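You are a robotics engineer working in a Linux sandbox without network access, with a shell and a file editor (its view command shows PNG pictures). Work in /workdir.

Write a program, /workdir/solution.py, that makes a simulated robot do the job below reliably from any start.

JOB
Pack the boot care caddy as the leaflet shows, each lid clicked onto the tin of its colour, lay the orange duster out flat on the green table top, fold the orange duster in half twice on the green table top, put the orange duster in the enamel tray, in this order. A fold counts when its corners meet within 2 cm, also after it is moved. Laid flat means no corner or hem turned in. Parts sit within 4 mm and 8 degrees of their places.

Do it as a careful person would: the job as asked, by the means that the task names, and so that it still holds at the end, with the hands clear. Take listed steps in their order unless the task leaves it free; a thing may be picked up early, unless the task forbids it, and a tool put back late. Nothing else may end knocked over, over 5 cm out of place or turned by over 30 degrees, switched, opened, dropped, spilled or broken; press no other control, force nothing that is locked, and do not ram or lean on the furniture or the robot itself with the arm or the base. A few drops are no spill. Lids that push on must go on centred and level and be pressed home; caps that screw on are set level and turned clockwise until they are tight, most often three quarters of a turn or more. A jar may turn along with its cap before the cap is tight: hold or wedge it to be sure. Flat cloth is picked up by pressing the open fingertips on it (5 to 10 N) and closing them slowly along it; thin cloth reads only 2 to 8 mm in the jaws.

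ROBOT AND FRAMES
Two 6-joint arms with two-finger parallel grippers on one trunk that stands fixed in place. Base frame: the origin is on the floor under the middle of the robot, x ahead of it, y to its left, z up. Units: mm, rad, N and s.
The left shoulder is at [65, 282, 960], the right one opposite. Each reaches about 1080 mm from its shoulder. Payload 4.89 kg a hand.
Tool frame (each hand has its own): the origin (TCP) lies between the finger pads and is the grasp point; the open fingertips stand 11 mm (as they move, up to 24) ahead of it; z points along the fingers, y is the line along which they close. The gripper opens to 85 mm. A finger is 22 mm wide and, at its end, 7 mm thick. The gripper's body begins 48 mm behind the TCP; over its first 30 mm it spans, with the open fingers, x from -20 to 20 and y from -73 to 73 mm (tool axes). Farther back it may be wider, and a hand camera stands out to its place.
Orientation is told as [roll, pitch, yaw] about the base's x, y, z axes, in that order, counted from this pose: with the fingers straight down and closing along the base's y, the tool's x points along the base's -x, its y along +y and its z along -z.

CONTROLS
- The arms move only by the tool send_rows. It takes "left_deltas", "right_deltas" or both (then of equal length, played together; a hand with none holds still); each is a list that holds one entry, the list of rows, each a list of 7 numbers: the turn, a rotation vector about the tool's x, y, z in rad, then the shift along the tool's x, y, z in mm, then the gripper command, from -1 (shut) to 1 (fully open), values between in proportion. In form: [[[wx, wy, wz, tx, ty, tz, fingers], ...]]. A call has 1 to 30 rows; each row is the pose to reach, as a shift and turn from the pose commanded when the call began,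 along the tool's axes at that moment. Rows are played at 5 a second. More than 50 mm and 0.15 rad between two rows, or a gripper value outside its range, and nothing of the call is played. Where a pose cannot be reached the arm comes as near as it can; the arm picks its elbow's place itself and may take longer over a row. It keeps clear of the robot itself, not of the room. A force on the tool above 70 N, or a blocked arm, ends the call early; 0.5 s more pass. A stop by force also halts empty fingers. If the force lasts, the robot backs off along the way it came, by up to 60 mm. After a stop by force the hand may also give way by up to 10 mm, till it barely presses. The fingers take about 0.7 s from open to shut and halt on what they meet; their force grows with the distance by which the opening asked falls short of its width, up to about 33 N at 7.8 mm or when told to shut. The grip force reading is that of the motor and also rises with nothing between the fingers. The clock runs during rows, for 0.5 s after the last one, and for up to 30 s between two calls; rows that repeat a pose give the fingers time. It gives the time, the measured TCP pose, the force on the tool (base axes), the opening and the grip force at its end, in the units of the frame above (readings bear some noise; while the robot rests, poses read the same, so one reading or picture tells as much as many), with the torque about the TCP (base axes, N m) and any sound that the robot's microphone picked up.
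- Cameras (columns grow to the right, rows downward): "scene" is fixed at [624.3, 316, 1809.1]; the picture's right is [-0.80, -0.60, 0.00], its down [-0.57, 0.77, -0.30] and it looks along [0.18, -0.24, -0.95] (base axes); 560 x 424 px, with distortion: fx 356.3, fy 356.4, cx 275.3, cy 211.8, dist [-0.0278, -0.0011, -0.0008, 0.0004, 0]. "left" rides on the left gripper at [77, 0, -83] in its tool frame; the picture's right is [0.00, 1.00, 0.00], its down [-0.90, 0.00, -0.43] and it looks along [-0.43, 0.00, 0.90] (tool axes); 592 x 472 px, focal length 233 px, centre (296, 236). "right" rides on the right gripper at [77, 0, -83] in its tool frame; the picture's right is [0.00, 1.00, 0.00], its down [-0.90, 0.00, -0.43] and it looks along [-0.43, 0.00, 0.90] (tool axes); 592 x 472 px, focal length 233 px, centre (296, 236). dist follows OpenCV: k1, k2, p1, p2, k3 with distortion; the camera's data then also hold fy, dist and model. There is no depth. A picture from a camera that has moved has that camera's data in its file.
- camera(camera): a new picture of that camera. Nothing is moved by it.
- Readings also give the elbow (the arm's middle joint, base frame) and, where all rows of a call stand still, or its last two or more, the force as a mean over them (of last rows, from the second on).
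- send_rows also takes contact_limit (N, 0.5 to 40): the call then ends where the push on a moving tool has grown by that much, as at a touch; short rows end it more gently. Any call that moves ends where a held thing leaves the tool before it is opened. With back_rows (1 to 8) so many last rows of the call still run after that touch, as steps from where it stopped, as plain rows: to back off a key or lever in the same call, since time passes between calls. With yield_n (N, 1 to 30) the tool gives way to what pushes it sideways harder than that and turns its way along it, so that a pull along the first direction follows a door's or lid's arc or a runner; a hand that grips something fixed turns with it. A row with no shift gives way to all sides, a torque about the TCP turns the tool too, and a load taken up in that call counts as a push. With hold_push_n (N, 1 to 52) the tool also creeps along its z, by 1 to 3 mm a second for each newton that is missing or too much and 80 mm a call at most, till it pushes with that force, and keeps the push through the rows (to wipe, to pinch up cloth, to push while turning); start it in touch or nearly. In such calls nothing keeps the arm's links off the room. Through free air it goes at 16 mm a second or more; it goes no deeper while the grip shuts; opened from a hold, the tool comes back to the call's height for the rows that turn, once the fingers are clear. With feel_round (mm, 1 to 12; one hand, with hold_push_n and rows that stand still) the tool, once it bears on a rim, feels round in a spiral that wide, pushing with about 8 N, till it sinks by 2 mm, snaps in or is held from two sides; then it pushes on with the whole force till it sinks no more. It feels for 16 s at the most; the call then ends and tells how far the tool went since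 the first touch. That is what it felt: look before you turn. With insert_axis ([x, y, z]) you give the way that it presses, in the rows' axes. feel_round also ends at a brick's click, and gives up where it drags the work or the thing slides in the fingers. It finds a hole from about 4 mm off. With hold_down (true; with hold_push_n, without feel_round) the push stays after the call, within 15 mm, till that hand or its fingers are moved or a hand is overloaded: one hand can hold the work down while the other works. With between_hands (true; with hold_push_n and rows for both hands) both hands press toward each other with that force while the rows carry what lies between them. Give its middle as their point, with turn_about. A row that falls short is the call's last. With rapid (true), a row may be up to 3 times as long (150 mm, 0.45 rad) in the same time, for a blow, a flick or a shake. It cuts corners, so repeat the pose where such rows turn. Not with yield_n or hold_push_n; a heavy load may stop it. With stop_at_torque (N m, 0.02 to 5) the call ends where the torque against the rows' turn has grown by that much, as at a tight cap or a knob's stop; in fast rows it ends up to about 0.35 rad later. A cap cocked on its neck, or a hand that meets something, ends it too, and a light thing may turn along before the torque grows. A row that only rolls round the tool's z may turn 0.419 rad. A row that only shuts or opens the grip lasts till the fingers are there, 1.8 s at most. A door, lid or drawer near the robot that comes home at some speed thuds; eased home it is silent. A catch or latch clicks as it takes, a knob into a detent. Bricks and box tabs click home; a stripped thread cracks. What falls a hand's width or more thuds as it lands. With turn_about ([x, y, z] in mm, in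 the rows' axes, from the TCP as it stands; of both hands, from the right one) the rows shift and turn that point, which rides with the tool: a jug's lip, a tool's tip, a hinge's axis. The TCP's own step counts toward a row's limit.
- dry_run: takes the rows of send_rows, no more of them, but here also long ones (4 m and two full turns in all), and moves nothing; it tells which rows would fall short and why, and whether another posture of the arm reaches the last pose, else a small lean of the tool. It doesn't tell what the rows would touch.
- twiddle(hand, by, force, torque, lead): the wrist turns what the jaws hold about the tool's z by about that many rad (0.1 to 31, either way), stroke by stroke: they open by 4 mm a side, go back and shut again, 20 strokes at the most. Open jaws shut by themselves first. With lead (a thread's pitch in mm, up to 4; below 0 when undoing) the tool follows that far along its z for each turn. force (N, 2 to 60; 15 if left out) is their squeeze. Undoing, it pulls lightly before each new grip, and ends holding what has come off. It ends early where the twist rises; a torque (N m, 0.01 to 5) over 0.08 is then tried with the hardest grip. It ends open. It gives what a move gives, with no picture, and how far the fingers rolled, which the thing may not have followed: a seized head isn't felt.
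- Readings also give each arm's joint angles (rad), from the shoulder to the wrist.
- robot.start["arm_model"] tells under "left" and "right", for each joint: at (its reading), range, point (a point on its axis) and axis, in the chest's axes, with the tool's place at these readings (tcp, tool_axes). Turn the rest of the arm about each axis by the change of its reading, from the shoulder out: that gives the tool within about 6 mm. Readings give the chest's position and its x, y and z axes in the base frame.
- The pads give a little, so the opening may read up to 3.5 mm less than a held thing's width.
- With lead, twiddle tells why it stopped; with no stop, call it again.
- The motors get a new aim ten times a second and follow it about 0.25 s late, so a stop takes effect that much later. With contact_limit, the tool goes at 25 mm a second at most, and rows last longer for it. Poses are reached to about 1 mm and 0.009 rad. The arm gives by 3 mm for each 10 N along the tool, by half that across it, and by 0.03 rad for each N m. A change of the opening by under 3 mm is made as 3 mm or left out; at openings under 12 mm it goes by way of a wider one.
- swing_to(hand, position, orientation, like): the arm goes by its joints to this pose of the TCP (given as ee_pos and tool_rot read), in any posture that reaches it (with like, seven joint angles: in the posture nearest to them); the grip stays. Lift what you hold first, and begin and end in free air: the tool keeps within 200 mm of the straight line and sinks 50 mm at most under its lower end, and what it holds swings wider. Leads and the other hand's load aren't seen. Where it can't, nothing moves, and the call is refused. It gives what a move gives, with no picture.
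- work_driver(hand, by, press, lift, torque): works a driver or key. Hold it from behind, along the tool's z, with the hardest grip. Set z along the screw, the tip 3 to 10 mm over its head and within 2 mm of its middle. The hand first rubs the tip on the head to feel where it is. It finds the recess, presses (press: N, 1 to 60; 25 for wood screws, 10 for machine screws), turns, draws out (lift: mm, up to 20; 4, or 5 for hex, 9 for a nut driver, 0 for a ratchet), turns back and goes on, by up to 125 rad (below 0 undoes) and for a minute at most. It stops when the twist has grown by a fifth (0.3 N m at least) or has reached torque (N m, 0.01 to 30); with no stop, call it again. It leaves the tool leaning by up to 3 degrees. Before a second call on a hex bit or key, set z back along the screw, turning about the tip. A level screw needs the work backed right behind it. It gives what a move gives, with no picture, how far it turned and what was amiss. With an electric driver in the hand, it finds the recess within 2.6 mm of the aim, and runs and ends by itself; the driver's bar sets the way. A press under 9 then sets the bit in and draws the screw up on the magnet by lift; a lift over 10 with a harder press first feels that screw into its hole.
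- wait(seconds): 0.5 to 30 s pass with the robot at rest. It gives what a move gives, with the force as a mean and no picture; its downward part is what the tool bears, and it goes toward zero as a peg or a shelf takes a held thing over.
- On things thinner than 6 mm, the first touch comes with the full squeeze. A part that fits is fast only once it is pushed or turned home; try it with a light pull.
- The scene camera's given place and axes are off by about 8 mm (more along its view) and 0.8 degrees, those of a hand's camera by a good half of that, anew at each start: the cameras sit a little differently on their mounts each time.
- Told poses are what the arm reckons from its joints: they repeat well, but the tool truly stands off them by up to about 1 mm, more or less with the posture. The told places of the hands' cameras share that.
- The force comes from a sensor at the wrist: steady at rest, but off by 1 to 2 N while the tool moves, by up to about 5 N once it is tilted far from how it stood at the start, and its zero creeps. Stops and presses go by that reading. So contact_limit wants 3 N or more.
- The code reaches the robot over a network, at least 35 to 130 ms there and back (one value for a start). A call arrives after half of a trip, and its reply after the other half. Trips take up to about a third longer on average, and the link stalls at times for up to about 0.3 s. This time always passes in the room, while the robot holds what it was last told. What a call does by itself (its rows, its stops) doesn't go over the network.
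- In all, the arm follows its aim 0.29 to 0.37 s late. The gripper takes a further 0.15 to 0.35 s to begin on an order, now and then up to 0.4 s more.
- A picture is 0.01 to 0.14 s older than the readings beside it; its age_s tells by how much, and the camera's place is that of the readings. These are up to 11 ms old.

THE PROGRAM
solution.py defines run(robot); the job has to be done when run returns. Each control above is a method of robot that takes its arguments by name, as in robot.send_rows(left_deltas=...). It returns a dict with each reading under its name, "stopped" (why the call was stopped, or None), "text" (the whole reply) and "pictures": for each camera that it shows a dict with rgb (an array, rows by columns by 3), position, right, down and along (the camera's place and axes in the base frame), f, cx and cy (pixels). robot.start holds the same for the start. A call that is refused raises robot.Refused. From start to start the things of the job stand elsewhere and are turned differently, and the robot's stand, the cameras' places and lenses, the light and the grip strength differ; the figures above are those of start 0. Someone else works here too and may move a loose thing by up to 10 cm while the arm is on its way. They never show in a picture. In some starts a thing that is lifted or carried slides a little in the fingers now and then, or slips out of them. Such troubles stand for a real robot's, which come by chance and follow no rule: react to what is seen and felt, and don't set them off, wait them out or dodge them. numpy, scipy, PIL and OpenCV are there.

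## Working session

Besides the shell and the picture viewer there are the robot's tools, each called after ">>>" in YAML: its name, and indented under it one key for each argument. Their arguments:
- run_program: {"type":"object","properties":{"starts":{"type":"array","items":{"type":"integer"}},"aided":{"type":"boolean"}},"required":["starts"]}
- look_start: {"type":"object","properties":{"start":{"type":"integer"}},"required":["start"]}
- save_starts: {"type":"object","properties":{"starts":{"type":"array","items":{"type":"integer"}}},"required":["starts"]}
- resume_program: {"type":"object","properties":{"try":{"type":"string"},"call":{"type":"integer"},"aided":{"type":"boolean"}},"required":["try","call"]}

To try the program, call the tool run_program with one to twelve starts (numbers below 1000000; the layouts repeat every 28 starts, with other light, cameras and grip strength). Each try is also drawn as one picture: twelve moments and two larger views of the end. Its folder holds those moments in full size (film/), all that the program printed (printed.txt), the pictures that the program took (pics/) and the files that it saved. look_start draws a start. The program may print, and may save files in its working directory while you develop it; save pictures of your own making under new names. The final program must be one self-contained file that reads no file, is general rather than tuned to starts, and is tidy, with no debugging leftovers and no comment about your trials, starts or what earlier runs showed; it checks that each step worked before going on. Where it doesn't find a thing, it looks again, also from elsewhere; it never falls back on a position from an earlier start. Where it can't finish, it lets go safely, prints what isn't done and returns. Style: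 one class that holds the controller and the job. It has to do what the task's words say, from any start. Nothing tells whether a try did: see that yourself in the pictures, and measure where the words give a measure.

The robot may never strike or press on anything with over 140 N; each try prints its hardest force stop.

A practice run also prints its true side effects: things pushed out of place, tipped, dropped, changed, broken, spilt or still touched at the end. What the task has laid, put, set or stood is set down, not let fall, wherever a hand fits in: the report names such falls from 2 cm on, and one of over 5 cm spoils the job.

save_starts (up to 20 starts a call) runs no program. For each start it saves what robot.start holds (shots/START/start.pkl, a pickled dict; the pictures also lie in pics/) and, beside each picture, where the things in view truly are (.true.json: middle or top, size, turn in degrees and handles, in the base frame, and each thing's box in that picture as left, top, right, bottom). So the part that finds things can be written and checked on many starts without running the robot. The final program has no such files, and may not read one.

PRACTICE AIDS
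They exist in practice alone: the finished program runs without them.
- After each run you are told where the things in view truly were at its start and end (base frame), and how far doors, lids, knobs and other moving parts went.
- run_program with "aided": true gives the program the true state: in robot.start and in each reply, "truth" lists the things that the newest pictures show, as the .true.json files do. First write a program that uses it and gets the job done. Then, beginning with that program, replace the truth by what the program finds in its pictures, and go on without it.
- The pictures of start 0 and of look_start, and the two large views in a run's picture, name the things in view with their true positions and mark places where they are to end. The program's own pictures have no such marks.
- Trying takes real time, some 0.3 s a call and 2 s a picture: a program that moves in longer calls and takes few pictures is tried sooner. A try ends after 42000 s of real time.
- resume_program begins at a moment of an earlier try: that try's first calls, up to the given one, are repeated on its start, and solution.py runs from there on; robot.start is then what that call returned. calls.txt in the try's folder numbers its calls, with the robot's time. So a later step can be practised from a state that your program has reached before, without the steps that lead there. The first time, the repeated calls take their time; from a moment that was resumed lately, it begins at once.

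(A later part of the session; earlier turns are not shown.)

View /workdir/v/a.png

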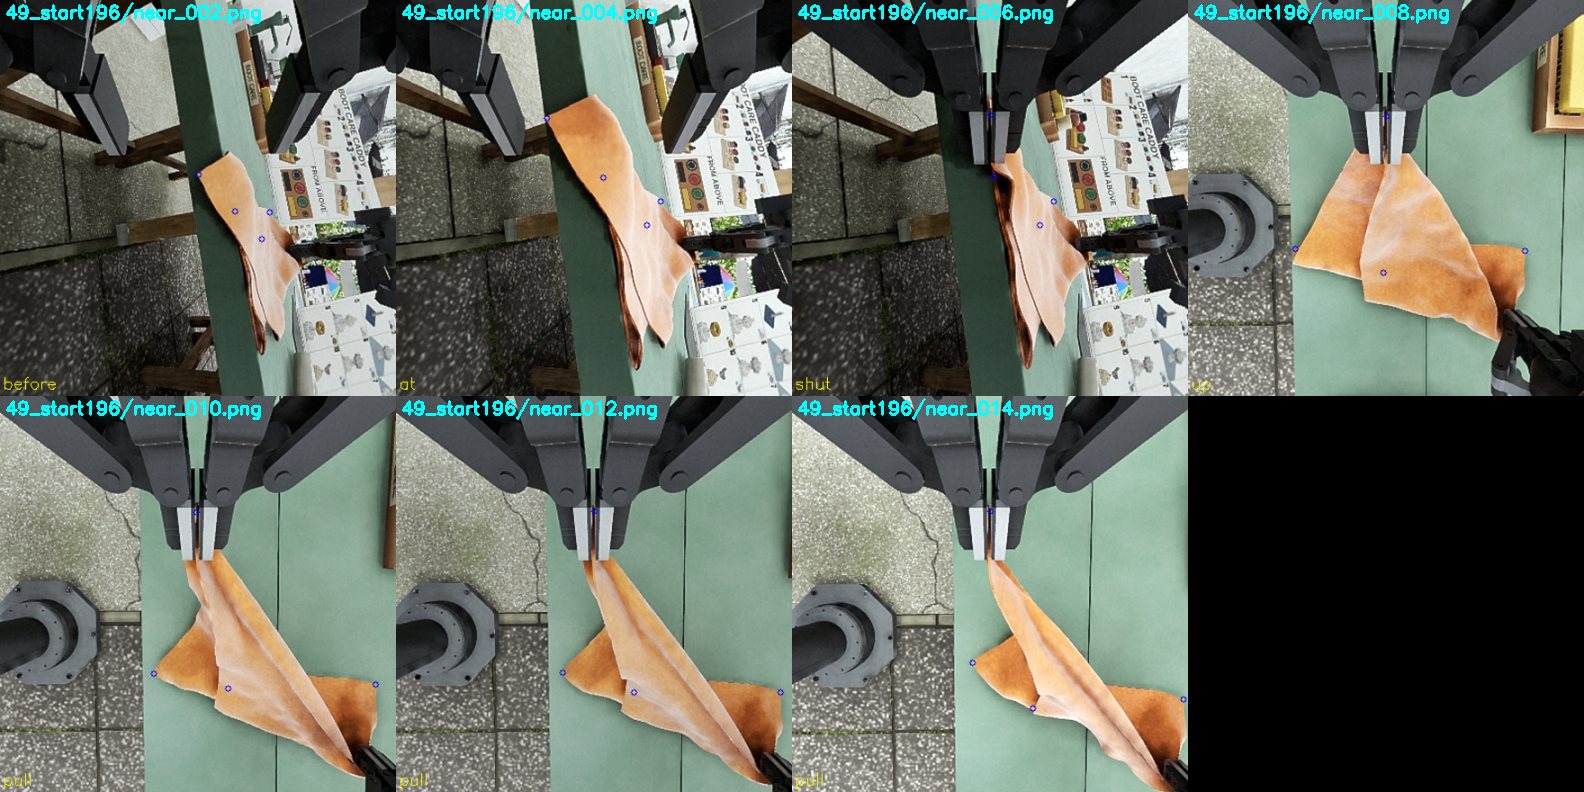

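```bash
cd /workdir && ls && wc -l src/*.py && cat src/a_head.py src/b_motion.py
```

```text
__pycache__
build.sh
dev
mont.py
pics
runs
shots
solution.py
src
start0
v
   201 src/a_head.py
   165 src/b_motion.py
   256 src/c_vision.py
   162 src/d_survey.py
   235 src/e_caddy.py
   669 src/f_cloth.py
    19 src/y_run.py
   101 src/z_debug.py
  1808 total
"""Packs the boot care caddy, then flattens and folds the duster and lays it in the tray."""
import itertools
from types import SimpleNamespace

import cv2
import numpy as np
from scipy import ndimage
from scipy.optimize import least_squares
from scipy.spatial.transform import Rotation

TABLE, TABLE_DEPTH = 740.0, 520.0
UP = np.array([0.0, 0.0, 1.0])
DOWNWARD = np.diag([-1.0, 1.0, -1.0])
SIDE, OTHER = {"left": 1, "right": -1}, {"left": "right", "right": "left"}
LENS = np.array([77.0, 0.0, -83.0])

# Half length, half width and height of each shape, whose frame sits in the middle of its foot.
SIZE = {"caddy": (125, 58, 26), "tin": (25, 25, 34), "lid": (28.5, 28.5, 12),
        "brush": (48, 14, 34), "bottle": (14, 14, 75), "tray": (100, 95, 25)}
# Where the foot of each part belongs in the caddy's frame, in the order of the leaflet.
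SEATS = {"black tin": (-92, 22, 12), "red tin": (-24, 22, 12), "green tin": (44, 22, 12),
         "black lid": (-92, 22, 38), "red lid": (-24, 22, 38), "green lid": (44, 22, 38),
         "black brush": (-62, -35, 12), "yellow brush": (62, -35, 12), "oil bottle": (103, 22, 12)}
# Height of the fingertips over the foot of a part when it is gripped.
GRIP_HEIGHT = {"tin": 18, "lid": 2, "brush": 19, "bottle": 27}
CADDY, TRAY = "wooden caddy", "white tray"
# The length of the duster's side.
SHEET = 300.0
# How often the duster is looked at and worked on before it is given up.
ROUNDS = 30
# The bottle's outline as radius and height, from its foot to the top of its cap.
BOTTLE = np.array([(0, 0.9), (14, 0.9), (14, 15.3), (14, 44), (13.8, 51), (8.8, 62.5), (8.8, 73.6), (0, 73.6)])


def unit(v):
    return v / np.maximum(np.linalg.norm(v, axis=-1, keepdims=True), 1e-9)


def turn(vector):
    return Rotation.from_rotvec(vector).as_matrix()


def spin(angle):
    return turn(angle * UP)


def wrap(angle):
    return (angle + np.pi) % (2 * np.pi) - np.pi


def heading(v):
    return np.arctan2(v[1], v[0])


def ramp(x, low, high):
    return np.clip((x - low) / (high - low), 0, 1)


def toward(angle):
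    return np.array([np.cos(angle), np.sin(angle)])


def patch(xs, ys):
    """Points that cover a level rectangle."""
    return np.array(list(itertools.product(np.linspace(*xs, 7), np.linspace(*ys, 7))))


def depth_in(rim, place):
    """How far a place lies within an outline."""
    return cv2.pointPolygonTest(rim.astype(np.float32), tuple(map(float, place)), True)


def at(xy, z):
    return np.array([xy[0], xy[1], z], float)


def shape_of(name):
    return name.split()[-1]


def circle(radius, z, count, centre=(0, 0)):
    """Points on a level circle, with their tangents."""
    angles = (np.arange(count) + 0.5) * 2 * np.pi / count
    out = np.stack([np.cos(angles), np.sin(angles), 0 * angles], 1)
    return at(centre, z) + radius * out, np.cross(UP, out)


def stretch(a, b, count):
    """Points along a straight edge, short of its ends, with their tangents."""
    a, b = np.asarray(a, float), np.asarray(b, float)
    share = (np.arange(count)[:, None] + 1) / (count + 1)
    return a + share * (b - a), np.tile(unit(b - a), (count, 1))


def rectangle(half_x, half_y, z, gap, centre=(0, 0)):
    """The four sides of a level rectangle, counter-clockwise."""
    corners = [at(centre, z) + (sx * half_x, sy * half_y, 0) for sx, sy in ((-1, -1), (1, -1), (1, 1), (-1, 1))]
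    return [stretch(a, b, max(4, int(np.linalg.norm(b - a) / gap)))
            for a, b in zip(corners, corners[1:] + corners[:1])]


def distance_to(shape, points):
    """Signed distance from points, given in a shape's frame, to its bounding solid."""
    half_x, half_y, height = SIZE[shape]
    if half_x == half_y:
        radius = np.interp(points[..., 2], *BOTTLE[4:7].T[::-1]) if shape == "bottle" else half_x
        sides = [np.hypot(points[..., 0], points[..., 1]) - radius]
    else:
        sides = [abs(points[..., 0]) - half_x, abs(points[..., 1]) - half_y]
    sides = np.stack(sides + [abs(points[..., 2] - height / 2) - height / 2])
    return np.linalg.norm(np.maximum(sides, 0), axis=0) + np.minimum(sides.max(0), 0)


def outline(name, eye):
    """Edges of a thing as seen from eye: points, tangents and whether they brighten outward."""
    shape, edges = shape_of(name), []
    if shape == "lid":
        edges = [(*circle(16.75, 12, 36), 1), (*circle(20.3, 12, 36), -1)]
    elif shape == "tin":
        far = np.linalg.norm(eye) > 170
        edges = [(*circle(24.6, 34, 48), -1)] + [(*circle(22.15, 34, 48), 1)] * int(far and name != "green tin")
    elif name == "black brush":
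        edges = [(*side, 0) for side in rectangle(46.7, 13.2, 33.8, 4) for _ in range(3 if side[1][0, 1] else 1)]
    elif shape == "brush":
        for top, low in zip(rectangle(47.5, 13.7, 33.3, 4), rectangle(47.7, 14, 20, 4)):
            facing = np.cross(top[1][0], UP) @ (eye - top[0][0]) > 0
            side = top if not facing else (low[0][::2], low[1][::2])
            edges += [(*side, 0)] * (3 if side[1][0, 1] else 1)
    elif shape == "tray":
        for top, low in zip(rectangle(100, 95, 25, 8), rectangle(100, 95, 1, 8)):
            points, tangents = low if np.cross(top[1][0], UP) @ (eye - top[0][0]) > 0 else top
            edges += [(points[2:-2], tangents[2:-2], -1)]
    elif shape == "caddy":
        for top, low in zip(rectangle(125.2, 58.2, 26, 6), rectangle(125, 58, 0, 12)):
            facing = np.cross(top[1][0], UP) @ (eye - top[0][0]) > 0
            edges += [(*top, 0)] + [(*low, 0)] * int(facing)
        for part, seat in SEATS.items():
            if shape_of(part) == "brush":
                edges += [(*side, 0) for side in rectangle(48.8, 14.85, 26, 6, seat)]
            elif shape_of(part) != "lid":
                radius = SIZE[shape_of(part)][0] * 1.012 + 0.35
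                edges += [(*circle(radius, 26, int(radius * 1.2), seat), 0)]
    else:
        rim, tangents = circle(1, 0, 28)
        facing = []
        for (r0, z0), (r1, z1) in zip(BOTTLE, BOTTLE[1:]):
            facing.append((z1 - z0) * (rim @ eye - r0) - (r1 - r0) * (eye[2] - z0) > 0)
            limb = (r0 + (r1 - r0) * (eye[2] - z0) / (z1 - z0)) / np.hypot(*eye[:2]) if z1 > z0 else 2
            for side in (-1, 1) if abs(limb) < 1 else ():
                out = spin(heading(eye) + side * np.arccos(limb))[:, 0]
                edges += [(*stretch(r0 * out + z0 * UP, r1 * out + z1 * UP, int((z1 - z0) / 3)), 0)]
        for (r, z), below, above in zip(BOTTLE[1:], facing, facing[1:]):
            shown = (below != above) | (below & (z in BOTTLE[[2, 3, 5], 1]))
            edges += [((r * rim + z * UP)[shown], tangents[shown], 0)]
    points, tangents = (np.concatenate([edge[k] for edge in edges]) for k in (0, 1))
    return points, tangents, np.concatenate([np.full(len(edge[0]), edge[2]) for edge in edges])


def fingertip(width):
    """How far the fingertips stand ahead of the TCP at this opening."""
    return np.sqrt(57.0 ** 2 - (width / 2 - 5) ** 2) - 31.9


def hand_hulls(width):
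    """Corners of convex pieces that together cover the gripper, in the tool frame."""
    tip, half = fingertip(width), width / 2
    pieces = [[(11, half, tip), (11, half + 7, tip), (11, half, tip - 38), (11, half + 11, tip - 33)],
              [(14, half + 2, tip - 38), (14, half + 24, tip - 33), (20, half, tip - 46),
               (20, 8, -58), (14, half + 30, tip - 52), (14, max(half + 31, 50), -62)]]
    hulls = [np.array([(sx * x, side * y, z) for x, y, z in piece for sx in (-1, 1)], float)
             for piece in pieces for side in (-1, 1)]
    return hulls + [np.array(list(itertools.product((-30, 30), (-36, 36), (-70, -54))), float)]


def tool_axes(yaw, pitch=0.0):
    """Fingers down, the camera's side facing away from yaw; pitch leans the fingertips toward yaw."""
    return spin(yaw) @ turn((0, -pitch, 0)) @ DOWNWARD


def split(axes):
    """The level rotation vector and the yaw that make up a tool's orientation."""
    sideways = np.cross(-UP, axes[:, 2])
    lean = unit(sideways) * np.arctan2(np.linalg.norm(sideways), -axes[2, 2])
    return lean, heading(-(turn(-lean) @ axes)[:, 0])


def compose(outer, inner):
    return outer[0] + outer[1] @ inner[0], outer[1] @ inner[1]


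def invert(pose):
    return -pose[0] @ pose[1], pose[1].T


def raised(pose, by):
    return pose[0] + by * UP, pose[1]


class Job:
    """The controller and the job."""

    def __init__(self, robot):
        self.robot = robot
        self.state = dict(robot.start)
        self.opening = {hand: 85.0 for hand in SIDE}
        self.table_colour, self.mount, self.calibrated = {}, {}, set()
        self.heard = []
        self.things, self.packed = {}, []
        self.table = None
        self.packer = "left"
        self.pinched = {}
        self.ground = self.bench = self.duster = self.crease = None
        self.lifts = itertools.count()

    # ---------------------------------------------------------------- moving

    def pose(self, hand):
        axes = Rotation.from_euler("xyz", self.state[hand + "_tool_rot"]).as_matrix() @ DOWNWARD
        return np.array(self.state[hand + "_ee_pos"], float), axes

    def width(self, hand):
        return float(np.clip(self.state[hand + "_width"], 0, 85))

    def force(self, hand):
        return np.array(self.state[hand + "_contact_force"], float)

    def shoulder(self, hand):
        return np.array(self.state["chest position"]) + (60, 420 * SIDE[hand], 0)

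    def posture(self, hand, pose):
        """The stretch from shoulder to wrist, the arm's heading and the wrist's roll and bend for a tool pose."""
        position, axes = pose
        x, y, z = position - 242 * axes[:, 2] - self.shoulder(hand)
        radius = np.sqrt(max(x * x + y * y - 133.5 ** 2, 1))
        bearing = np.arctan2(y, x) + SIDE[hand] * np.arctan2(133.5, radius)
        cos, sin = np.cos(bearing), np.sin(bearing)
        link = axes.T @ (-sin, cos, 0)
        link = np.array([-link[1], link[0], 0]) / max(np.hypot(link[0], link[1]), 1e-6)
        offset = 100 * axes @ link
        out = offset[0] * cos + offset[1] * sin
        reach = np.hypot(radius - out, z - offset[2])
        forearm = np.arccos(np.clip((reach ** 2 + 392 ** 2 - 425 ** 2) / (2 * 392 * reach), -1, 1))
        bend = np.arctan2(radius - out, z - offset[2]) + forearm + np.arctan2(offset[2], out)
        return reach, bearing, np.arctan2(link[1], -link[0]), bend

    def reaches(self, hand, pose, margin=0):
        reach, _, roll, bend = self.posture(hand, pose)
        return 170 < reach < 811 - margin and abs(roll) < 2.75 and bend < 4.68

    def limbs(self, hand, pose):
        """Balls that cover the forearm, wrist and hand at a tool pose, as centres and radii."""
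        position, axes = pose
        bearing = spin(self.posture(hand, pose)[1])
        inward = -SIDE[hand] * bearing[:, 1]
        link = unit(np.cross(axes[:, 2], bearing[:, 1])) * np.sign(-axes[2, 2])
        third = position - 242 * axes[:, 2]
        second = third - 100 * link
        first = second - 127 * inward
        span = first - self.shoulder(hand)
        length = min(np.linalg.norm(span), 816)
        along = (length ** 2 + 425 ** 2 - 392 ** 2) / (2 * length)
        elbow = (self.shoulder(hand) + along * unit(span)
                 + np.sqrt(max(425 ** 2 - along ** 2, 0)) * np.cross(unit(span), bearing[:, 1]))
        pieces = [(elbow, first, 46), (first - 20 * inward, second, 48), (second - 20 * link, third, 48),
                  (third - 20 * axes[:, 2], position - 80 * axes[:, 2], 48),
                  (position + axes @ (0, -35, -40), position + axes @ (0, 35, -40), 25),
                  (position + axes @ (40, 0, -110), position + axes @ LENS, 32)]
        return (np.concatenate([np.linspace(a, b, 8) for a, b, _ in pieces]),
                np.repeat([radius for *_, radius in pieces], 8))

    def gap(self, poses):
        """The room between the two arms at these tool poses."""
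        (left, left_radii), (right, right_radii) = (self.limbs(hand, poses[hand]) for hand in SIDE)
        return (np.linalg.norm(left[:, None] - right, axis=-1) - left_radii[:, None] - right_radii).min()

    def path(self, hand, start, goal, step=45.0):
        """Poses from start to goal, turning the way round that the wrist allows."""
        (lean0, yaw0), (lean1, yaw1) = split(start[1]), split(goal[1])
        (bearing0, roll0), (bearing1, roll1) = self.posture(hand, start)[1:3], self.posture(hand, goal)[1:3]
        likely = wrap(bearing1 - bearing0) - (roll1 - roll0)
        swing = likely + wrap(yaw1 - yaw0 - likely)
        count = int(max(np.linalg.norm(goal[0] - start[0]) / step,
                        np.hypot(swing, np.linalg.norm(lean1 - lean0)) / 0.135)) + 1
        poses = []
        for share in np.arange(1, count + 1) / count:
            position = start[0] + share * (goal[0] - start[0])
            axes = turn(lean0 + share * (lean1 - lean0)) @ tool_axes(yaw0 + share * swing)
            poses.append((position, axes))
        return poses

    def within_reach(self, hand, pose):
        """The pose, drawn toward the shoulder as far as the arm needs."""
        inward = unit((self.shoulder(hand) - pose[0]) * (1, 1, 0))
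        for _ in range(3):
            pose = pose[0] + inward * max(self.posture(hand, pose)[0] - 812, 0), pose[1]
        return pose

    def play(self, tracks, **options):
        """Plays each hand's list of (position, axes, opening); tells why it stopped early, if it did."""
        count = max(map(len, tracks.values()))
        tracks = {hand: track + track[-1:] * (count - len(track)) for hand, track in tracks.items()}
        origins = {hand: self.pose(hand) for hand in SIDE}
        gaps = [self.gap({**origins, **{hand: track[row][:2] for hand, track in tracks.items()}}) for row in range(count)]
        if min(gaps) < min(12, self.gap(origins) - 3):
            raise RuntimeError("the arms would meet")
        for first in range(0, count, 30):
            deltas = {}
            for hand, track in tracks.items():
                rows, (origin, frame) = track[first:first + 30], origins[hand]
                deltas[hand + "_deltas"] = [[[*Rotation.from_matrix(frame.T @ axes).as_rotvec().tolist(),
                                              *((position - origin) @ frame).tolist(), 2 * opening / 85 - 1]
                                             for position, axes, opening in rows]]
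                origins[hand], self.opening[hand] = rows[-1][:2], rows[-1][2]
            self.state.update(self.robot.send_rows(**deltas, **options))
            self.heard += [line for line in self.state["text"].splitlines() if line.startswith("heard")]
            if self.state["stopped"]:
                break
        return self.state["stopped"]

    def route(self, hand, goals, step=45.0):
        poses = [self.pose(hand)]
        for goal in goals:
            poses += self.path(hand, poses[-1], goal, step)
        rows = poses[:1]
        for pose in poses[1:]:
            rows += self.path(hand, rows[-1], self.within_reach(hand, pose), 49.0)
        return rows[1:]

    def move(self, hand, *goals, opening=None, step=45.0, settle=0, **options):
        opening = self.opening[hand] if opening is None else float(opening)
        track = [(*pose, opening) for pose in self.route(hand, goals, step)]
        return self.play({hand: track + track[-1:] * settle}, **options)

    def grip(self, hand, opening, rows=2):
        return self.play({hand: [(*self.pose(hand), float(opening))] * rows})

    def travel(self, hand, goal, height, **options):
        """Goes to a pose with the TCP no lower than height while it moves sideways."""
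        here = self.pose(hand)
        goals = [raised(here, height - here[0][2])] if here[0][2] < height - 2 else []
        goals += [raised(goal, height - goal[0][2])] if goal[0][2] < height - 2 else []
        return self.move(hand, *goals, goal, **options)

    def press(self, hand, force, rows, **options):
        """Pushes straight down with this force."""
        position, axes = self.pose(hand)
        return self.play({hand: [(position, axes, self.opening[hand])] * rows},
                         hold_push_n=force, insert_axis=(-UP @ axes).tolist(), **options)

    def park(self, hand):
        """Takes a hand out of the way, high up in front of its own shoulder."""
        place = at(self.shoulder(hand) + (400, 0, 0), TABLE + 290)
        if np.linalg.norm(self.pose(hand)[0] - place) > 20:
            self.travel(hand, (place, tool_axes(0)), TABLE + 160)

    def room(self, pose, opening, things):
        """How much room the hand has at a pose, from these things and from the leaflets behind the table."""
        hulls = hand_hulls(opening)
        local = np.concatenate([((hull[:, None] + hull) / 2)[np.triu_indices(len(hull))] for hull in hulls] + [[LENS]])
        points = pose[0] + local @ pose[1].T
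        girth = np.where(np.arange(len(points)) == len(points) - 1, 30, 0)
        gaps = [self.table.back - 35 + 0.25 * (points[:, 2] - TABLE) - points @ self.table.axes[:, 1]]
        gaps += [distance_to(shape_of(name), (points - position) @ axes) for name, (position, axes) in things.items()
                 if np.linalg.norm(position[:2] - pose[0][:2]) < 130 + SIZE[shape_of(name)][0]]
        return (np.min(gaps, 0) - girth).min()
```

```bash
cd /workdir && sed -n 1,420p src/f_cloth.py
```

```text
    # ---------------------------------------------------------------- seeing the duster and the tray

    def orange(self, view, places, level):
        """Where a view shows the duster's colour, the caddy apart, and where it shows anything."""
        tone, shown = self.plan_view(view, places, TABLE + level)
        orange = (shown & (self.likeness(tone, "orange") > 0.5)).astype(np.uint8)
        step = places[1, 0, 0] - places[0, 0, 0]
        margin = 4 if view.camera in self.calibrated else 14
        for name, (position, axes) in self.things.items():
            half_x, half_y, height = np.add(SIZE[shape_of(name)], margin)
            box = position + np.array(list(itertools.product((-half_x, half_x), (-half_y, half_y), (0, height)))) @ axes.T
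            shadow = view.eye + (box - view.eye) * (TABLE + level - view.eye[2]) / (box - view.eye)[:, 2:]
            if name != TRAY:
                hull = cv2.convexHull(((shadow[:, 1::-1] - places[0, 0, ::-1]) / step).astype(np.int32))
                cv2.fillConvexPoly(orange, hull, 0)
        return cv2.medianBlur(orange, 3), shown

    def silhouette(self, view, centre, level=2.0):
        """The outline of the duster as a view shows it, counter-clockwise, with a point every millimetre."""
        places = self.grid(centre, 340, 1)
        orange, shown = self.orange(view, places, level)
        local = (places @ self.table.axes[:2, :2])
        orange *= np.all((local > self.table.low - 25) & (local < self.table.high), -1)
        contours, _ = cv2.findContours(orange, cv2.RETR_EXTERNAL, cv2.CHAIN_APPROX_NONE)
        contour = max(contours, key=cv2.contourArea, default=None)
        if contour is None or cv2.contourArea(contour) < 10000:
            return None
        contour = contour[:, 0, ::-1]
        cut = ndimage.binary_dilation(np.pad(~shown[1:-1, 1:-1], 1, constant_values=True), iterations=3)
        rim = ndimage.gaussian_filter1d(places[0, 0] + contour, 1.5, axis=0, mode="wrap")
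        area = cv2.contourArea(rim.astype(np.float32), oriented=True)
        rim = np.concatenate([rim, rim[:1]])[::int(np.sign(area))]
        walked = np.concatenate([[0], np.cumsum(np.linalg.norm(np.diff(rim, axis=0), axis=1))])
        rim = np.stack([np.interp(np.arange(int(walked[-1])), walked, rim[:, k]) for k in (0, 1)], 1)
        moments = cv2.moments(rim.astype(np.float32))
        return SimpleNamespace(rim=rim, area=abs(area), cut=cut[tuple(contour.T)].sum() > 8, view=view,
                               centre=np.array([moments["m10"], moments["m01"]]) / moments["m00"])

    def spot_duster(self, views):
        """Where the views show the largest patch of the duster's colour on the table."""
        places = self.grid((700, 0), 900, 5)
        local = places @ self.table.axes[:2, :2]
        inside = np.all((local > self.table.low) & (local < self.table.high - 20), -1)
        patches = []
        for view in views:
            labels, count = ndimage.label(self.orange(view, places, 15)[0] * inside)
            patches += [places[labels == label + 1] for label in range(count)]
        largest = max(patches, key=len, default=[])
        return largest.mean(0) if len(largest) > 250 else None

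    def see_duster(self):
        """Looks at the duster from above until all of it is in the picture, searching the table if need be."""
        spots = self.table_spots()[::3]
        for attempt in range(8):
            if self.duster is None:
                spot = spots[attempt % len(spots)]
                hand = "left" if spot[1] > -100 else "right"
                self.park(OTHER[hand])
                self.duster = self.spot_duster([self.look_at(hand, spot, 420, opening=85), self.look("scene")])
                continue
            target = at(self.duster, TABLE)
            hand = self.packer if np.linalg.norm(target - self.shoulder(self.packer)) < 1020 else OTHER[self.packer]
            self.park(OTHER[hand])
            seen = self.silhouette(self.look_at(hand, target, 340 + 25 * min(attempt, 3), opening=85), target)
            self.dbg_cloth(seen)  #DBG
            self.duster = seen and seen.centre
            if seen and (not seen.cut or attempt > 2):
                return seen
        raise RuntimeError("the duster is not to be seen")

    def see_tray(self, views):
        """Finds the tray, going to look at the likeliest places of it in the views."""
        guesses = [guess for view in views for guess in self.guess_blocks(view, TRAY, (700, 0), 700)
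                   if self.on_table(guess[1], -60)]
        places = [self.things.pop(TRAY)[0]] if TRAY in self.things else []
        places += [guess[1] for guess in sorted(guesses, key=lambda guess: -guess[0])[:3]]
        for place in places + self.table_spots()[::2]:
            for _ in range(2):
                hand = "left" if place[1] > 0 else "right"
                self.park(OTHER[hand])
                view = self.look_at(hand, place, 340, opening=85)
                guesses = [guess for guess in self.guess_blocks(view, TRAY, place, 330) if self.on_table(guess[1], -60)]
                if not guesses:
                    break
                score, place, yaw = guesses[0]
                fit = self.fit(view, TRAY, (place, spin(yaw)), self.level_freedoms("tray", 10))
                self.dbg_tray(guesses[0], fit)  #DBG
                if score > 0.5 and fit and fit.support > 0.65 and fit.shown > 0.7:
                    self.things[TRAY] = fit.pose
                    return view
        raise RuntimeError("the tray is not to be seen")

    @staticmethod
    def corner(rim, index):
        """The tip of the outline near a point of it, and the directions of the edges after and before."""
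        lines = []
        for way in (1, -1):
            points = rim[(index + way * np.arange(8, 45)) % len(rim)]
            direction = np.linalg.svd(points - points.mean(0))[2][0]
            lines.append((points.mean(0), direction * np.sign(direction @ (points[-1] - points[0]))))
        (first, after), (second, before) = lines
        tip = first + after * np.linalg.lstsq(np.stack([after, -before], 1), second - first, rcond=None)[0][0]
        blunt = np.linalg.norm(rim - tip, axis=1).min()
        angle = (heading(before) - heading(after)) % (2 * np.pi)
        return SimpleNamespace(tip=tip if blunt < 6 else rim[index], index=index, blunt=blunt, angle=angle,
                               inward=toward(heading(after) + angle / 2))

    def corners(self, rim):
        """The outline's corners, in their order."""
        ahead, behind = np.roll(rim, -18, 0) - rim, rim - np.roll(rim, 18, 0)
        bend = wrap(heading(ahead.T) - heading(behind.T))
        sharpest = (bend == ndimage.maximum_filter1d(bend, 45, mode="wrap")) & (bend > 0.6)
        found = [self.corner(rim, index) for index in np.flatnonzero(sharpest)]
        return [corner for corner in found if corner.angle < 2.3 and depth_in(rim, corner.tip + 55 * corner.inward) > 12]

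    # ---------------------------------------------------------------- choosing where to work

    def map_ground(self, views):
        """Maps how far each place is from the end of the bare table, and from things that stand on it."""
        places = self.grid((700, 0), 900, 4)
        bare = ndimage.binary_closing(self.bare_table(views, places), iterations=3)
        for name in (CADDY, TRAY):
            position, axes = self.things[name]
            bare &= distance_to(shape_of(name), (np.dstack([places, 0 * bare + TABLE + 9]) - position) @ axes) > 0
        local = places @ self.table.axes[:2, :2]
        self.table.low[1] = np.percentile(local[bare][:, 1], 0.4)
        clear = bare | (local[..., 1] < self.table.low[1] + 12) & (local[..., 1] > self.table.low[1] - 200)
        self.ground = places, *(4 * (ndimage.distance_transform_edt(free) - ndimage.distance_transform_edt(~free))
                                for free in (bare, clear))

    def site(self, lying, passing, hands, facing):
        """The best origin and heading for a lay, whose points must lie on the bare table or pass clear of things
        or be reached by a hand. It should head so far round from straight away from the robot."""
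        places, bare, clear = self.ground
        origins = places[(bare > 30) & (np.linalg.norm(places, axis=-1) < 1050)][::3]
        best = None
        for yaw in heading(self.table.axes[:, 0]) + np.radians(np.arange(0, 360, 5)):
            askew = abs(wrap(yaw - facing - heading(origins.T)))
            near, askew = origins[askew < 0.8], askew[askew < 0.8]
            if not len(near):
                continue

            def spread(points):
                return near[:, None] + np.array(points) @ spin(yaw)[:2, :2].T

            cost = 25 * askew ** 2
            for layer, points, enough in ((clear, passing, 20), (bare, lying, 30)):
                spots = np.moveaxis(spread(points) - places[0, 0], -1, 0) / 4
                room = ndimage.map_coordinates(layer, spots, order=1, mode="nearest").min(1)
                cost += 0.5 * np.maximum(enough - room, 0) + 3 * np.maximum(10 - room, 0)
            for hand, points in hands.items():
                far = np.linalg.norm(spread(points) - self.shoulder(hand)[:2], axis=-1)
                cost += (np.maximum(abs(far - 620) - 180, 0) ** 2).sum(1) / 1200
            if best is None or cost.min() < best[0]:
                best = cost.min(), near[cost.argmin()], yaw, room[cost.argmin()]
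        self.P('site', best[0], best[1], np.degrees(wrap(best[2])), best[3])  #DBG
        return best[1:]

    def make_room(self):
        """Pushes the caddy back by a little, and square to the table's edge, with the sides of both fingers."""
        hand, (position, axes), back = self.packer, self.things[CADDY], self.table.axes[:, 1]
        depth = min(46, self.table.back - 105 - position @ back)
        goal = position + (depth - 58 - 10) * back + 13 * UP
        start = goal - (depth + 12 + 60 * abs(axes[:, 0] @ back)) * back
        stance = heading(back), 0.35 * np.cross(back, UP)
        self.sweep({hand: (start + 130 * UP, *stance)}, {hand: (start + 20 * UP, *stance)}, opening=85, settle=1)
        self.sweep({hand: (start - 14 * UP + 14 * 0.35 * back, *stance)}, {hand: (goal - 14 * UP + 14 * 0.35 * back, *stance)},
                   contact_limit=25)
        self.dbg2('pushed')  #DBG
        self.sweep({hand: (goal - 25 * back, *stance)}, {hand: (goal - 40 * back + 110 * UP, *stance)})
        self.things[CADDY] = position + depth * back, self.table.axes * ((1, 1, 1) if axes[:, 1] @ back > 0 else (-1, -1, 1))
        self.things.update({name: self.seat(name) for name in self.packed})
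        view = self.look_at(hand, self.things[CADDY][0], 260, opening=85)
        self.see_caddy(view, {name: self.seat(name) for name in self.packed})

    def choose_bench(self):
        """Chooses the place on the table where the duster is to be laid out; tells how much room it leaves."""
        back, half = self.table.axes[:, 1], SHEET / 2
        middle = 0.6 * self.things[CADDY][0] + 0.4 * self.things[TRAY][0]
        middle += back * (self.table.low[1] + 190 - middle @ back)
        self.map_ground([self.look_at(self.packer, middle, 420, twist, opening=85) for twist in (-0.9, 0.9)])
        places, bare, _ = self.ground
        ahead, aside = back[:2], -self.table.axes[:2, 0]
        edges = self.table.low[1] * ahead + np.arange(-900, 900, 4)[:, None] * aside
        points = edges[:, None] + patch((35, SHEET + 7), (-half, half)) @ (ahead, aside)
        room = ndimage.map_coordinates(bare, np.moveaxis(points - places[0, 0], -1, 0) / 4, order=1, mode="nearest").min(1)
        cost = 0.5 * np.maximum(30 - room, 0) + 3 * np.maximum(10 - room, 0)
        for (hand, side), along in itertools.product(SIDE.items(), (0, 270)):
            far = np.linalg.norm(edges + along * ahead + side * 120 * aside - self.shoulder(hand)[:2], axis=-1)
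            cost += np.maximum(abs(far - 620) - 180, 0) ** 2 / 1200
        edge = edges[cost.argmin()]
        self.bench = SimpleNamespace(edge=edge, centre=edge + (half + 7) * ahead, ahead=ahead, aside=aside)
        self.P('bench', edge, cost.min(), room[cost.argmin()])  #DBG
        return room[cost.argmin()]

    def prepare_bench(self):
        """Finds the tray and the duster, and clears a place to work."""
        self.park(self.packer)
        views = [self.look("scene")]
        views.append(self.see_tray(views))
        self.duster = self.spot_duster(views)
        self.park(OTHER[self.packer])
        if self.choose_bench() < 14:
            self.make_room()
            self.choose_bench()

    # ---------------------------------------------------------------- handling cloth

    def tip(self, hand):
        """Where a hand's fingertips are when they are shut."""
        position, axes = self.pose(hand)
        return position + fingertip(0) * axes[:, 2]

    def leaned(self, hand, tip, axes):
        """The tool's pose with its shut fingertips at a place, leaning outward as far as the arm needs."""
        outward = np.cross(unit((tip - self.shoulder(hand)) * (1, 1, 0)), UP)
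        lean, change = 0.0, 1.2
        for _ in range(10):
            tool = turn(lean * outward) @ axes
            pose = tip - fingertip(0) * tool[:, 2], tool
            short = self.posture(hand, pose)[0] > 806
            if not short and lean == 0:
                break
            change /= 2
            lean += change if short else -change
        return pose

    def sweep(self, *stations, step=35.0, opening=None, settle=0, **options):
        """Leads the fingertips of one hand or both through stations: {hand: (place, yaw, lean)}."""
        now = {}
        for hand in stations[0]:
            lean, yaw = split(self.pose(hand)[1])
            place, goal = stations[0][hand][:2]
            likely = self.posture(hand, self.pose(hand))[2] - self.posture(hand, (place, tool_axes(goal)))[2]
            now[hand] = self.tip(hand), goal - likely - wrap(goal - yaw - likely), lean
        dense = {hand: [] for hand in now}
        for start, goal in zip((now,) + stations, stations):
            for hand, share in itertools.product(now, np.linspace(0, 1, 80)):
                tip, yaw, lean = (a + share * (b - a) for a, b in zip(start[hand], goal[hand]))
                dense[hand].append(self.leaned(hand, tip, turn(lean) @ tool_axes(yaw)))
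        effort = np.max([[max(np.linalg.norm(b[0] - a[0]) / step, np.linalg.norm(b[1] - a[1]) / 0.16)
                          for a, b in zip(poses, poses[1:])] for poses in dense.values()], 0).cumsum()
        picks = 1 + np.searchsorted(effort, np.linspace(0, effort[-1], int(effort[-1]) + 2)[1:] - 1e-9)
        picks = np.concatenate([picks, np.full(settle, picks[-1])])
        return self.play({hand: [(*poses[pick], self.opening[hand] if opening is None else float(opening))
                                 for pick in picks] for hand, poses in dense.items()}, **options)

    def stances(self, hand, place, inward, swing, opening):
        """The ways in which a hand can stand with its fingers in a row along a direction and turn by swing afterwards."""
        ways = []
        for flip, pitch in itertools.product((-1, 1), np.radians(np.arange(-40, 41, 5))):
            yaw = heading(inward) + flip * np.pi / 2
            axes = tool_axes(yaw, pitch)
            tip = at(place + 7 * np.clip(6 * pitch, -1, 1) * toward(yaw), TABLE + 11 * abs(np.sin(pitch)))
            pose = tip - fingertip(0) * axes[:, 2], axes
            rolls = [self.posture(hand, (pose[0], tool_axes(yaw + share * swing)))[2] for share in (0, 0.5, 1)]
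            room = self.room(pose, opening, self.things)
            if self.reaches(hand, pose, 6) and max(np.abs(rolls)) < 2.6 and np.ptp(rolls) < abs(swing) + 0.1 and room > 0:
                cost = 40 * abs(pitch) + max(np.abs(rolls)) + 2 * max(8 - room, 0)
                ways.append(SimpleNamespace(cost=cost, tip=tip, pose=pose, yaw=yaw, flip=flip, pitch=pitch))
        return sorted(ways, key=lambda way: way.cost)

    def touch_down(self, spots, opening, force, clear=20.0):
        """Presses the fingertips of one hand or both on cloth. A spot is the place between the fingers,
        the direction of their row, and how far the hand is to turn afterwards. Gives the stances taken."""
        best = None
        for ways in itertools.product(*(self.stances(hand, *spot, opening) for hand, spot in spots.items())):
            cost = sum(way.cost for way in ways)
            if best is None or cost < best[0]:
                gap = self.gap({**{hand: self.pose(hand) for hand in SIDE}, **{h: w.pose for h, w in zip(spots, ways)}})
                cost += 0.4 * max(45 - gap, 0)
                if gap > 20 and (best is None or cost < best[0]):
                    best = cost, dict(zip(spots, ways))
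        self.dbg_spots(spots, best)  #DBG
        if best is None:
            raise RuntimeError("the hands cannot get at the duster")

        def above(height):
            return {hand: (way.tip + height * UP, way.yaw, split(way.pose[1])[0]) for hand, way in best[1].items()}

        for hand in sorted(spots, key=lambda hand: np.linalg.norm(self.tip(hand)[:2] - spots[hand][0])):
            self.sweep({hand: above(135)[hand]}, step=45, opening=opening)
        self.sweep(above(clear), settle=1)
        self.sweep(above(4), contact_limit=6)
        self.play({hand: [(*self.pose(hand), opening)] * 4 for hand in spots}, hold_push_n=force)
        return best[1]

    def rise(self, hands):
        self.play({hand: [(*self.within_reach(hand, raised(self.pose(hand), rise)), self.opening[hand])
                          for rise in (10, 25, 50, 85, 125)] for hand in hands})

    def slide(self, moves):
        """Slides the duster over the table under the shut fingertips, each from a place to another."""
        self.touch_down({hand: (start, unit(goal - start), 0.0) for hand, (start, goal) in moves.items()}, 0.0, 4.0)
        count = int(max(np.linalg.norm(goal - start) for start, goal in moves.values()) / 10) + 1
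        self.play({hand: [(self.pose(hand)[0] + at(goal - start, 0) * min(row / count, 1), self.pose(hand)[1], 0.0)
                          for row in range(1, count + 3)] for hand, (start, goal) in moves.items()}, hold_push_n=4.0)
        self.dbg2('slid')  #DBG
        self.rise(moves)

    def pinch(self, spots, opening, drift=0.0, twist=0.0, clear=20.0):
        """Pinches cloth with one hand or both, the fingers' row twisted so far from each spot's direction.
        While they close, the hand drifts by a share of their way: at a half, the inner finger stays where it is.
        A hand that has caught nothing rises again."""
        ways = self.touch_down({hand: (place, toward(heading(inward) + twist), swing)
                                for hand, (place, inward, swing) in spots.items()}, opening, 6.0, clear)
        self.dbg2('pressed')  #DBG
        for _ in range(6):
            opening = min(opening, max(self.width(hand) for hand in spots))
            widths = [*np.arange(opening, 2.5, -4.0)[1:], 0, 0, 0]
            if not self.play({hand: [(self.pose(hand)[0] + at(inward, 0) * (opening - width) * drift, self.pose(hand)[1], width)
                                     for width in widths] for hand, (_, inward, _) in spots.items()}, hold_push_n=6.0):
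                break
        self.dbg2('pinched')  #DBG
        self.pinched.update({hand: way.flip * np.pi / 2 + twist for hand, way in ways.items()})
        empty = [hand for hand in spots if not 1.4 < self.width(hand) < 25]
        if empty:
            self.play({hand: [(*raised(self.pose(hand), 8), 0.0)] for hand in empty})
            self.let_go(empty)
        return not empty

    def pinch_corners(self, corners, swings, clear=20.0):
        """Pinches a corner with each of these hands; where the cloth does not rise, tries the other way across."""
        for twist, opening in ((0, 48), (np.pi / 2, 48), (0, 72)):
            if self.pinch({hand: (corner.tip + (18 + opening / 2) * corner.inward, corner.inward, swings[hand])
                           for hand, corner in corners.items() if hand not in self.pinched},
                          opening, 0.0 if twist else 0.5, twist, clear):
                return
        raise RuntimeError("the duster's corner was not caught")

    def check_grip(self):
        if any(self.width(hand) < 0.8 for hand in self.pinched):
            raise RuntimeError("the duster is not in the fingers")

    def inward(self, hand):
        """The heading from a pinching hand into the cloth."""
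        return split(self.pose(hand)[1])[1] - self.pinched[hand]

    def let_go(self, hands):
        self.play({hand: [(*self.pose(hand), opening) for opening in (15.0, 30.0, 40.0, 40.0, 40.0)] for hand in hands})
        for hand in hands:
            del self.pinched[hand]
        self.rise(hands)

    def carry(self, *stations, **options):
        """Leads the pinching hands through stations: {hand: (place, heading of the pinch)}. They turn as far
        as the wrists allow, and two hands lean away from each other as far as the arms need."""
        yaws, full = {hand: split(self.pose(hand)[1])[1] for hand in stations[0]}, []
        neutral = {hand: yaws[hand] + self.posture(hand, self.pose(hand))[2] - self.posture(hand, self.pose(hand))[1]
                   for hand in yaws}
        for station in stations:
            for hand, (place, inward) in station.items():
                middle = neutral[hand] + self.posture(hand, (place, DOWNWARD))[1]
                yaws[hand] = np.clip(yaws[hand] + wrap(inward + self.pinched[hand] - yaws[hand]), middle - 2.7, middle + 2.7)
            leans = dict.fromkeys(station, np.zeros(3))
            for lean in np.arange(0, 0.6, 0.06) if len(station) == 2 else ():
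                apart = unit(station["left"][0] - station["right"][0])
                leans = {hand: lean * SIDE[hand] * np.cross(UP, apart) for hand in SIDE}
                if self.gap({hand: self.leaned(hand, station[hand][0], turn(leans[hand]) @ tool_axes(yaws[hand]))
                             for hand in SIDE}) > 30:
                    break
            full.append({hand: (place, yaws[hand], leans[hand]) for hand, (place, _) in station.items()})
        stopped = self.sweep(*full, **options)
        self.check_grip()
        if stopped and "contact_limit" not in options:
            raise RuntimeError(stopped)
        return stopped

    def span(self):
        return (self.tip("left") - self.tip("right"))[:2] if len(self.pinched) == 2 else np.zeros(2)

    def hang(self, place, height, across, inwards=None):
        """Lifts the pinched duster so high and takes it to a place, with the line from the right hand
        to the left one heading across, and the pinches on these headings."""
        hands, span = list(self.pinched), self.span()
        middle, half = np.mean([self.tip(hand)[:2] for hand in hands], 0), np.linalg.norm(span) / 2
        swing = wrap(across - heading(span)) if half else 0.0
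        before = {hand: self.inward(hand) for hand in hands}
        turns = {hand: swing + (wrap(inwards[hand] - swing - before[hand]) if inwards else 0) for hand in hands}

        def station(share, level):
            return {hand: (at(middle + share * (place - middle) + SIDE[hand] * half * toward(heading(span) + share * swing),
                              TABLE + level), before[hand] + share * turns[hand]) for hand in hands}

        self.carry(station(0, 100), step=20)
        self.carry(*[station(share, height) for share in np.linspace(0, 1, 5)], settle=2)

    def lay(self, origin, direction, course, slack=0.0):
        """Leads the hanging duster along a course of distances from an origin and heights over the table."""
        span = self.span() - slack * unit(self.span())
        self.carry(*[{hand: (at(origin + along * direction + SIDE[hand] * span / 2, TABLE + height), self.inward(hand))
                      for hand in self.pinched} for along, height in course], step=25, settle=1)
        self.dbg2('laid')  #DBG

    def trail(self, end, direction, length):
        """Drags out on the table a duster that hangs by up to length, until the hands are at the end."""
        self.lay(end, direction, [(-length - 70, length + 15), (10 - length, length - 35), (-20, 22), (0, 12)])
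        self.duster = end - direction * length / 2

    # ---------------------------------------------------------------- laying the duster flat

    def hold_tray(self, hand):
        """Presses on the tray's floor, so that cloth which has caught on its rim does not take it along."""
        outward = unit((self.things[TRAY][0] - self.shoulder(hand)) * (1, 1, 0))
        place = self.things[TRAY][0] - 25 * outward
        stance = heading(outward), 0.6 * np.cross(outward, UP)
        self.sweep({hand: (place + 150 * UP - 60 * outward, *stance)}, {hand: (place + 25 * UP, *stance)},
                   opening=0, step=45, settle=1)
        self.sweep({hand: (place - 3 * UP, *stance)}, contact_limit=5)
        self.press(hand, 35, 5, hold_down=True)

    def lift_heap(self, seen, attempt):
        """Pinches the heaped duster off its middle and draws it up clear of the table; gives the hand."""
        hand = min(SIDE, key=lambda hand: np.linalg.norm(seen.centre - self.shoulder(hand)[:2]))
        tray, axes = self.things[TRAY]
        corners = [corner for corner in self.corners(seen.rim)
                   if distance_to("tray", (at(corner.tip, TABLE + 9) - tray) @ axes) > 20
                   and self.stances(hand, corner.tip + 42 * corner.inward, corner.inward, 0, 48)]
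        corners.sort(key=lambda corner: np.linalg.norm(corner.tip - self.bench.centre))
```

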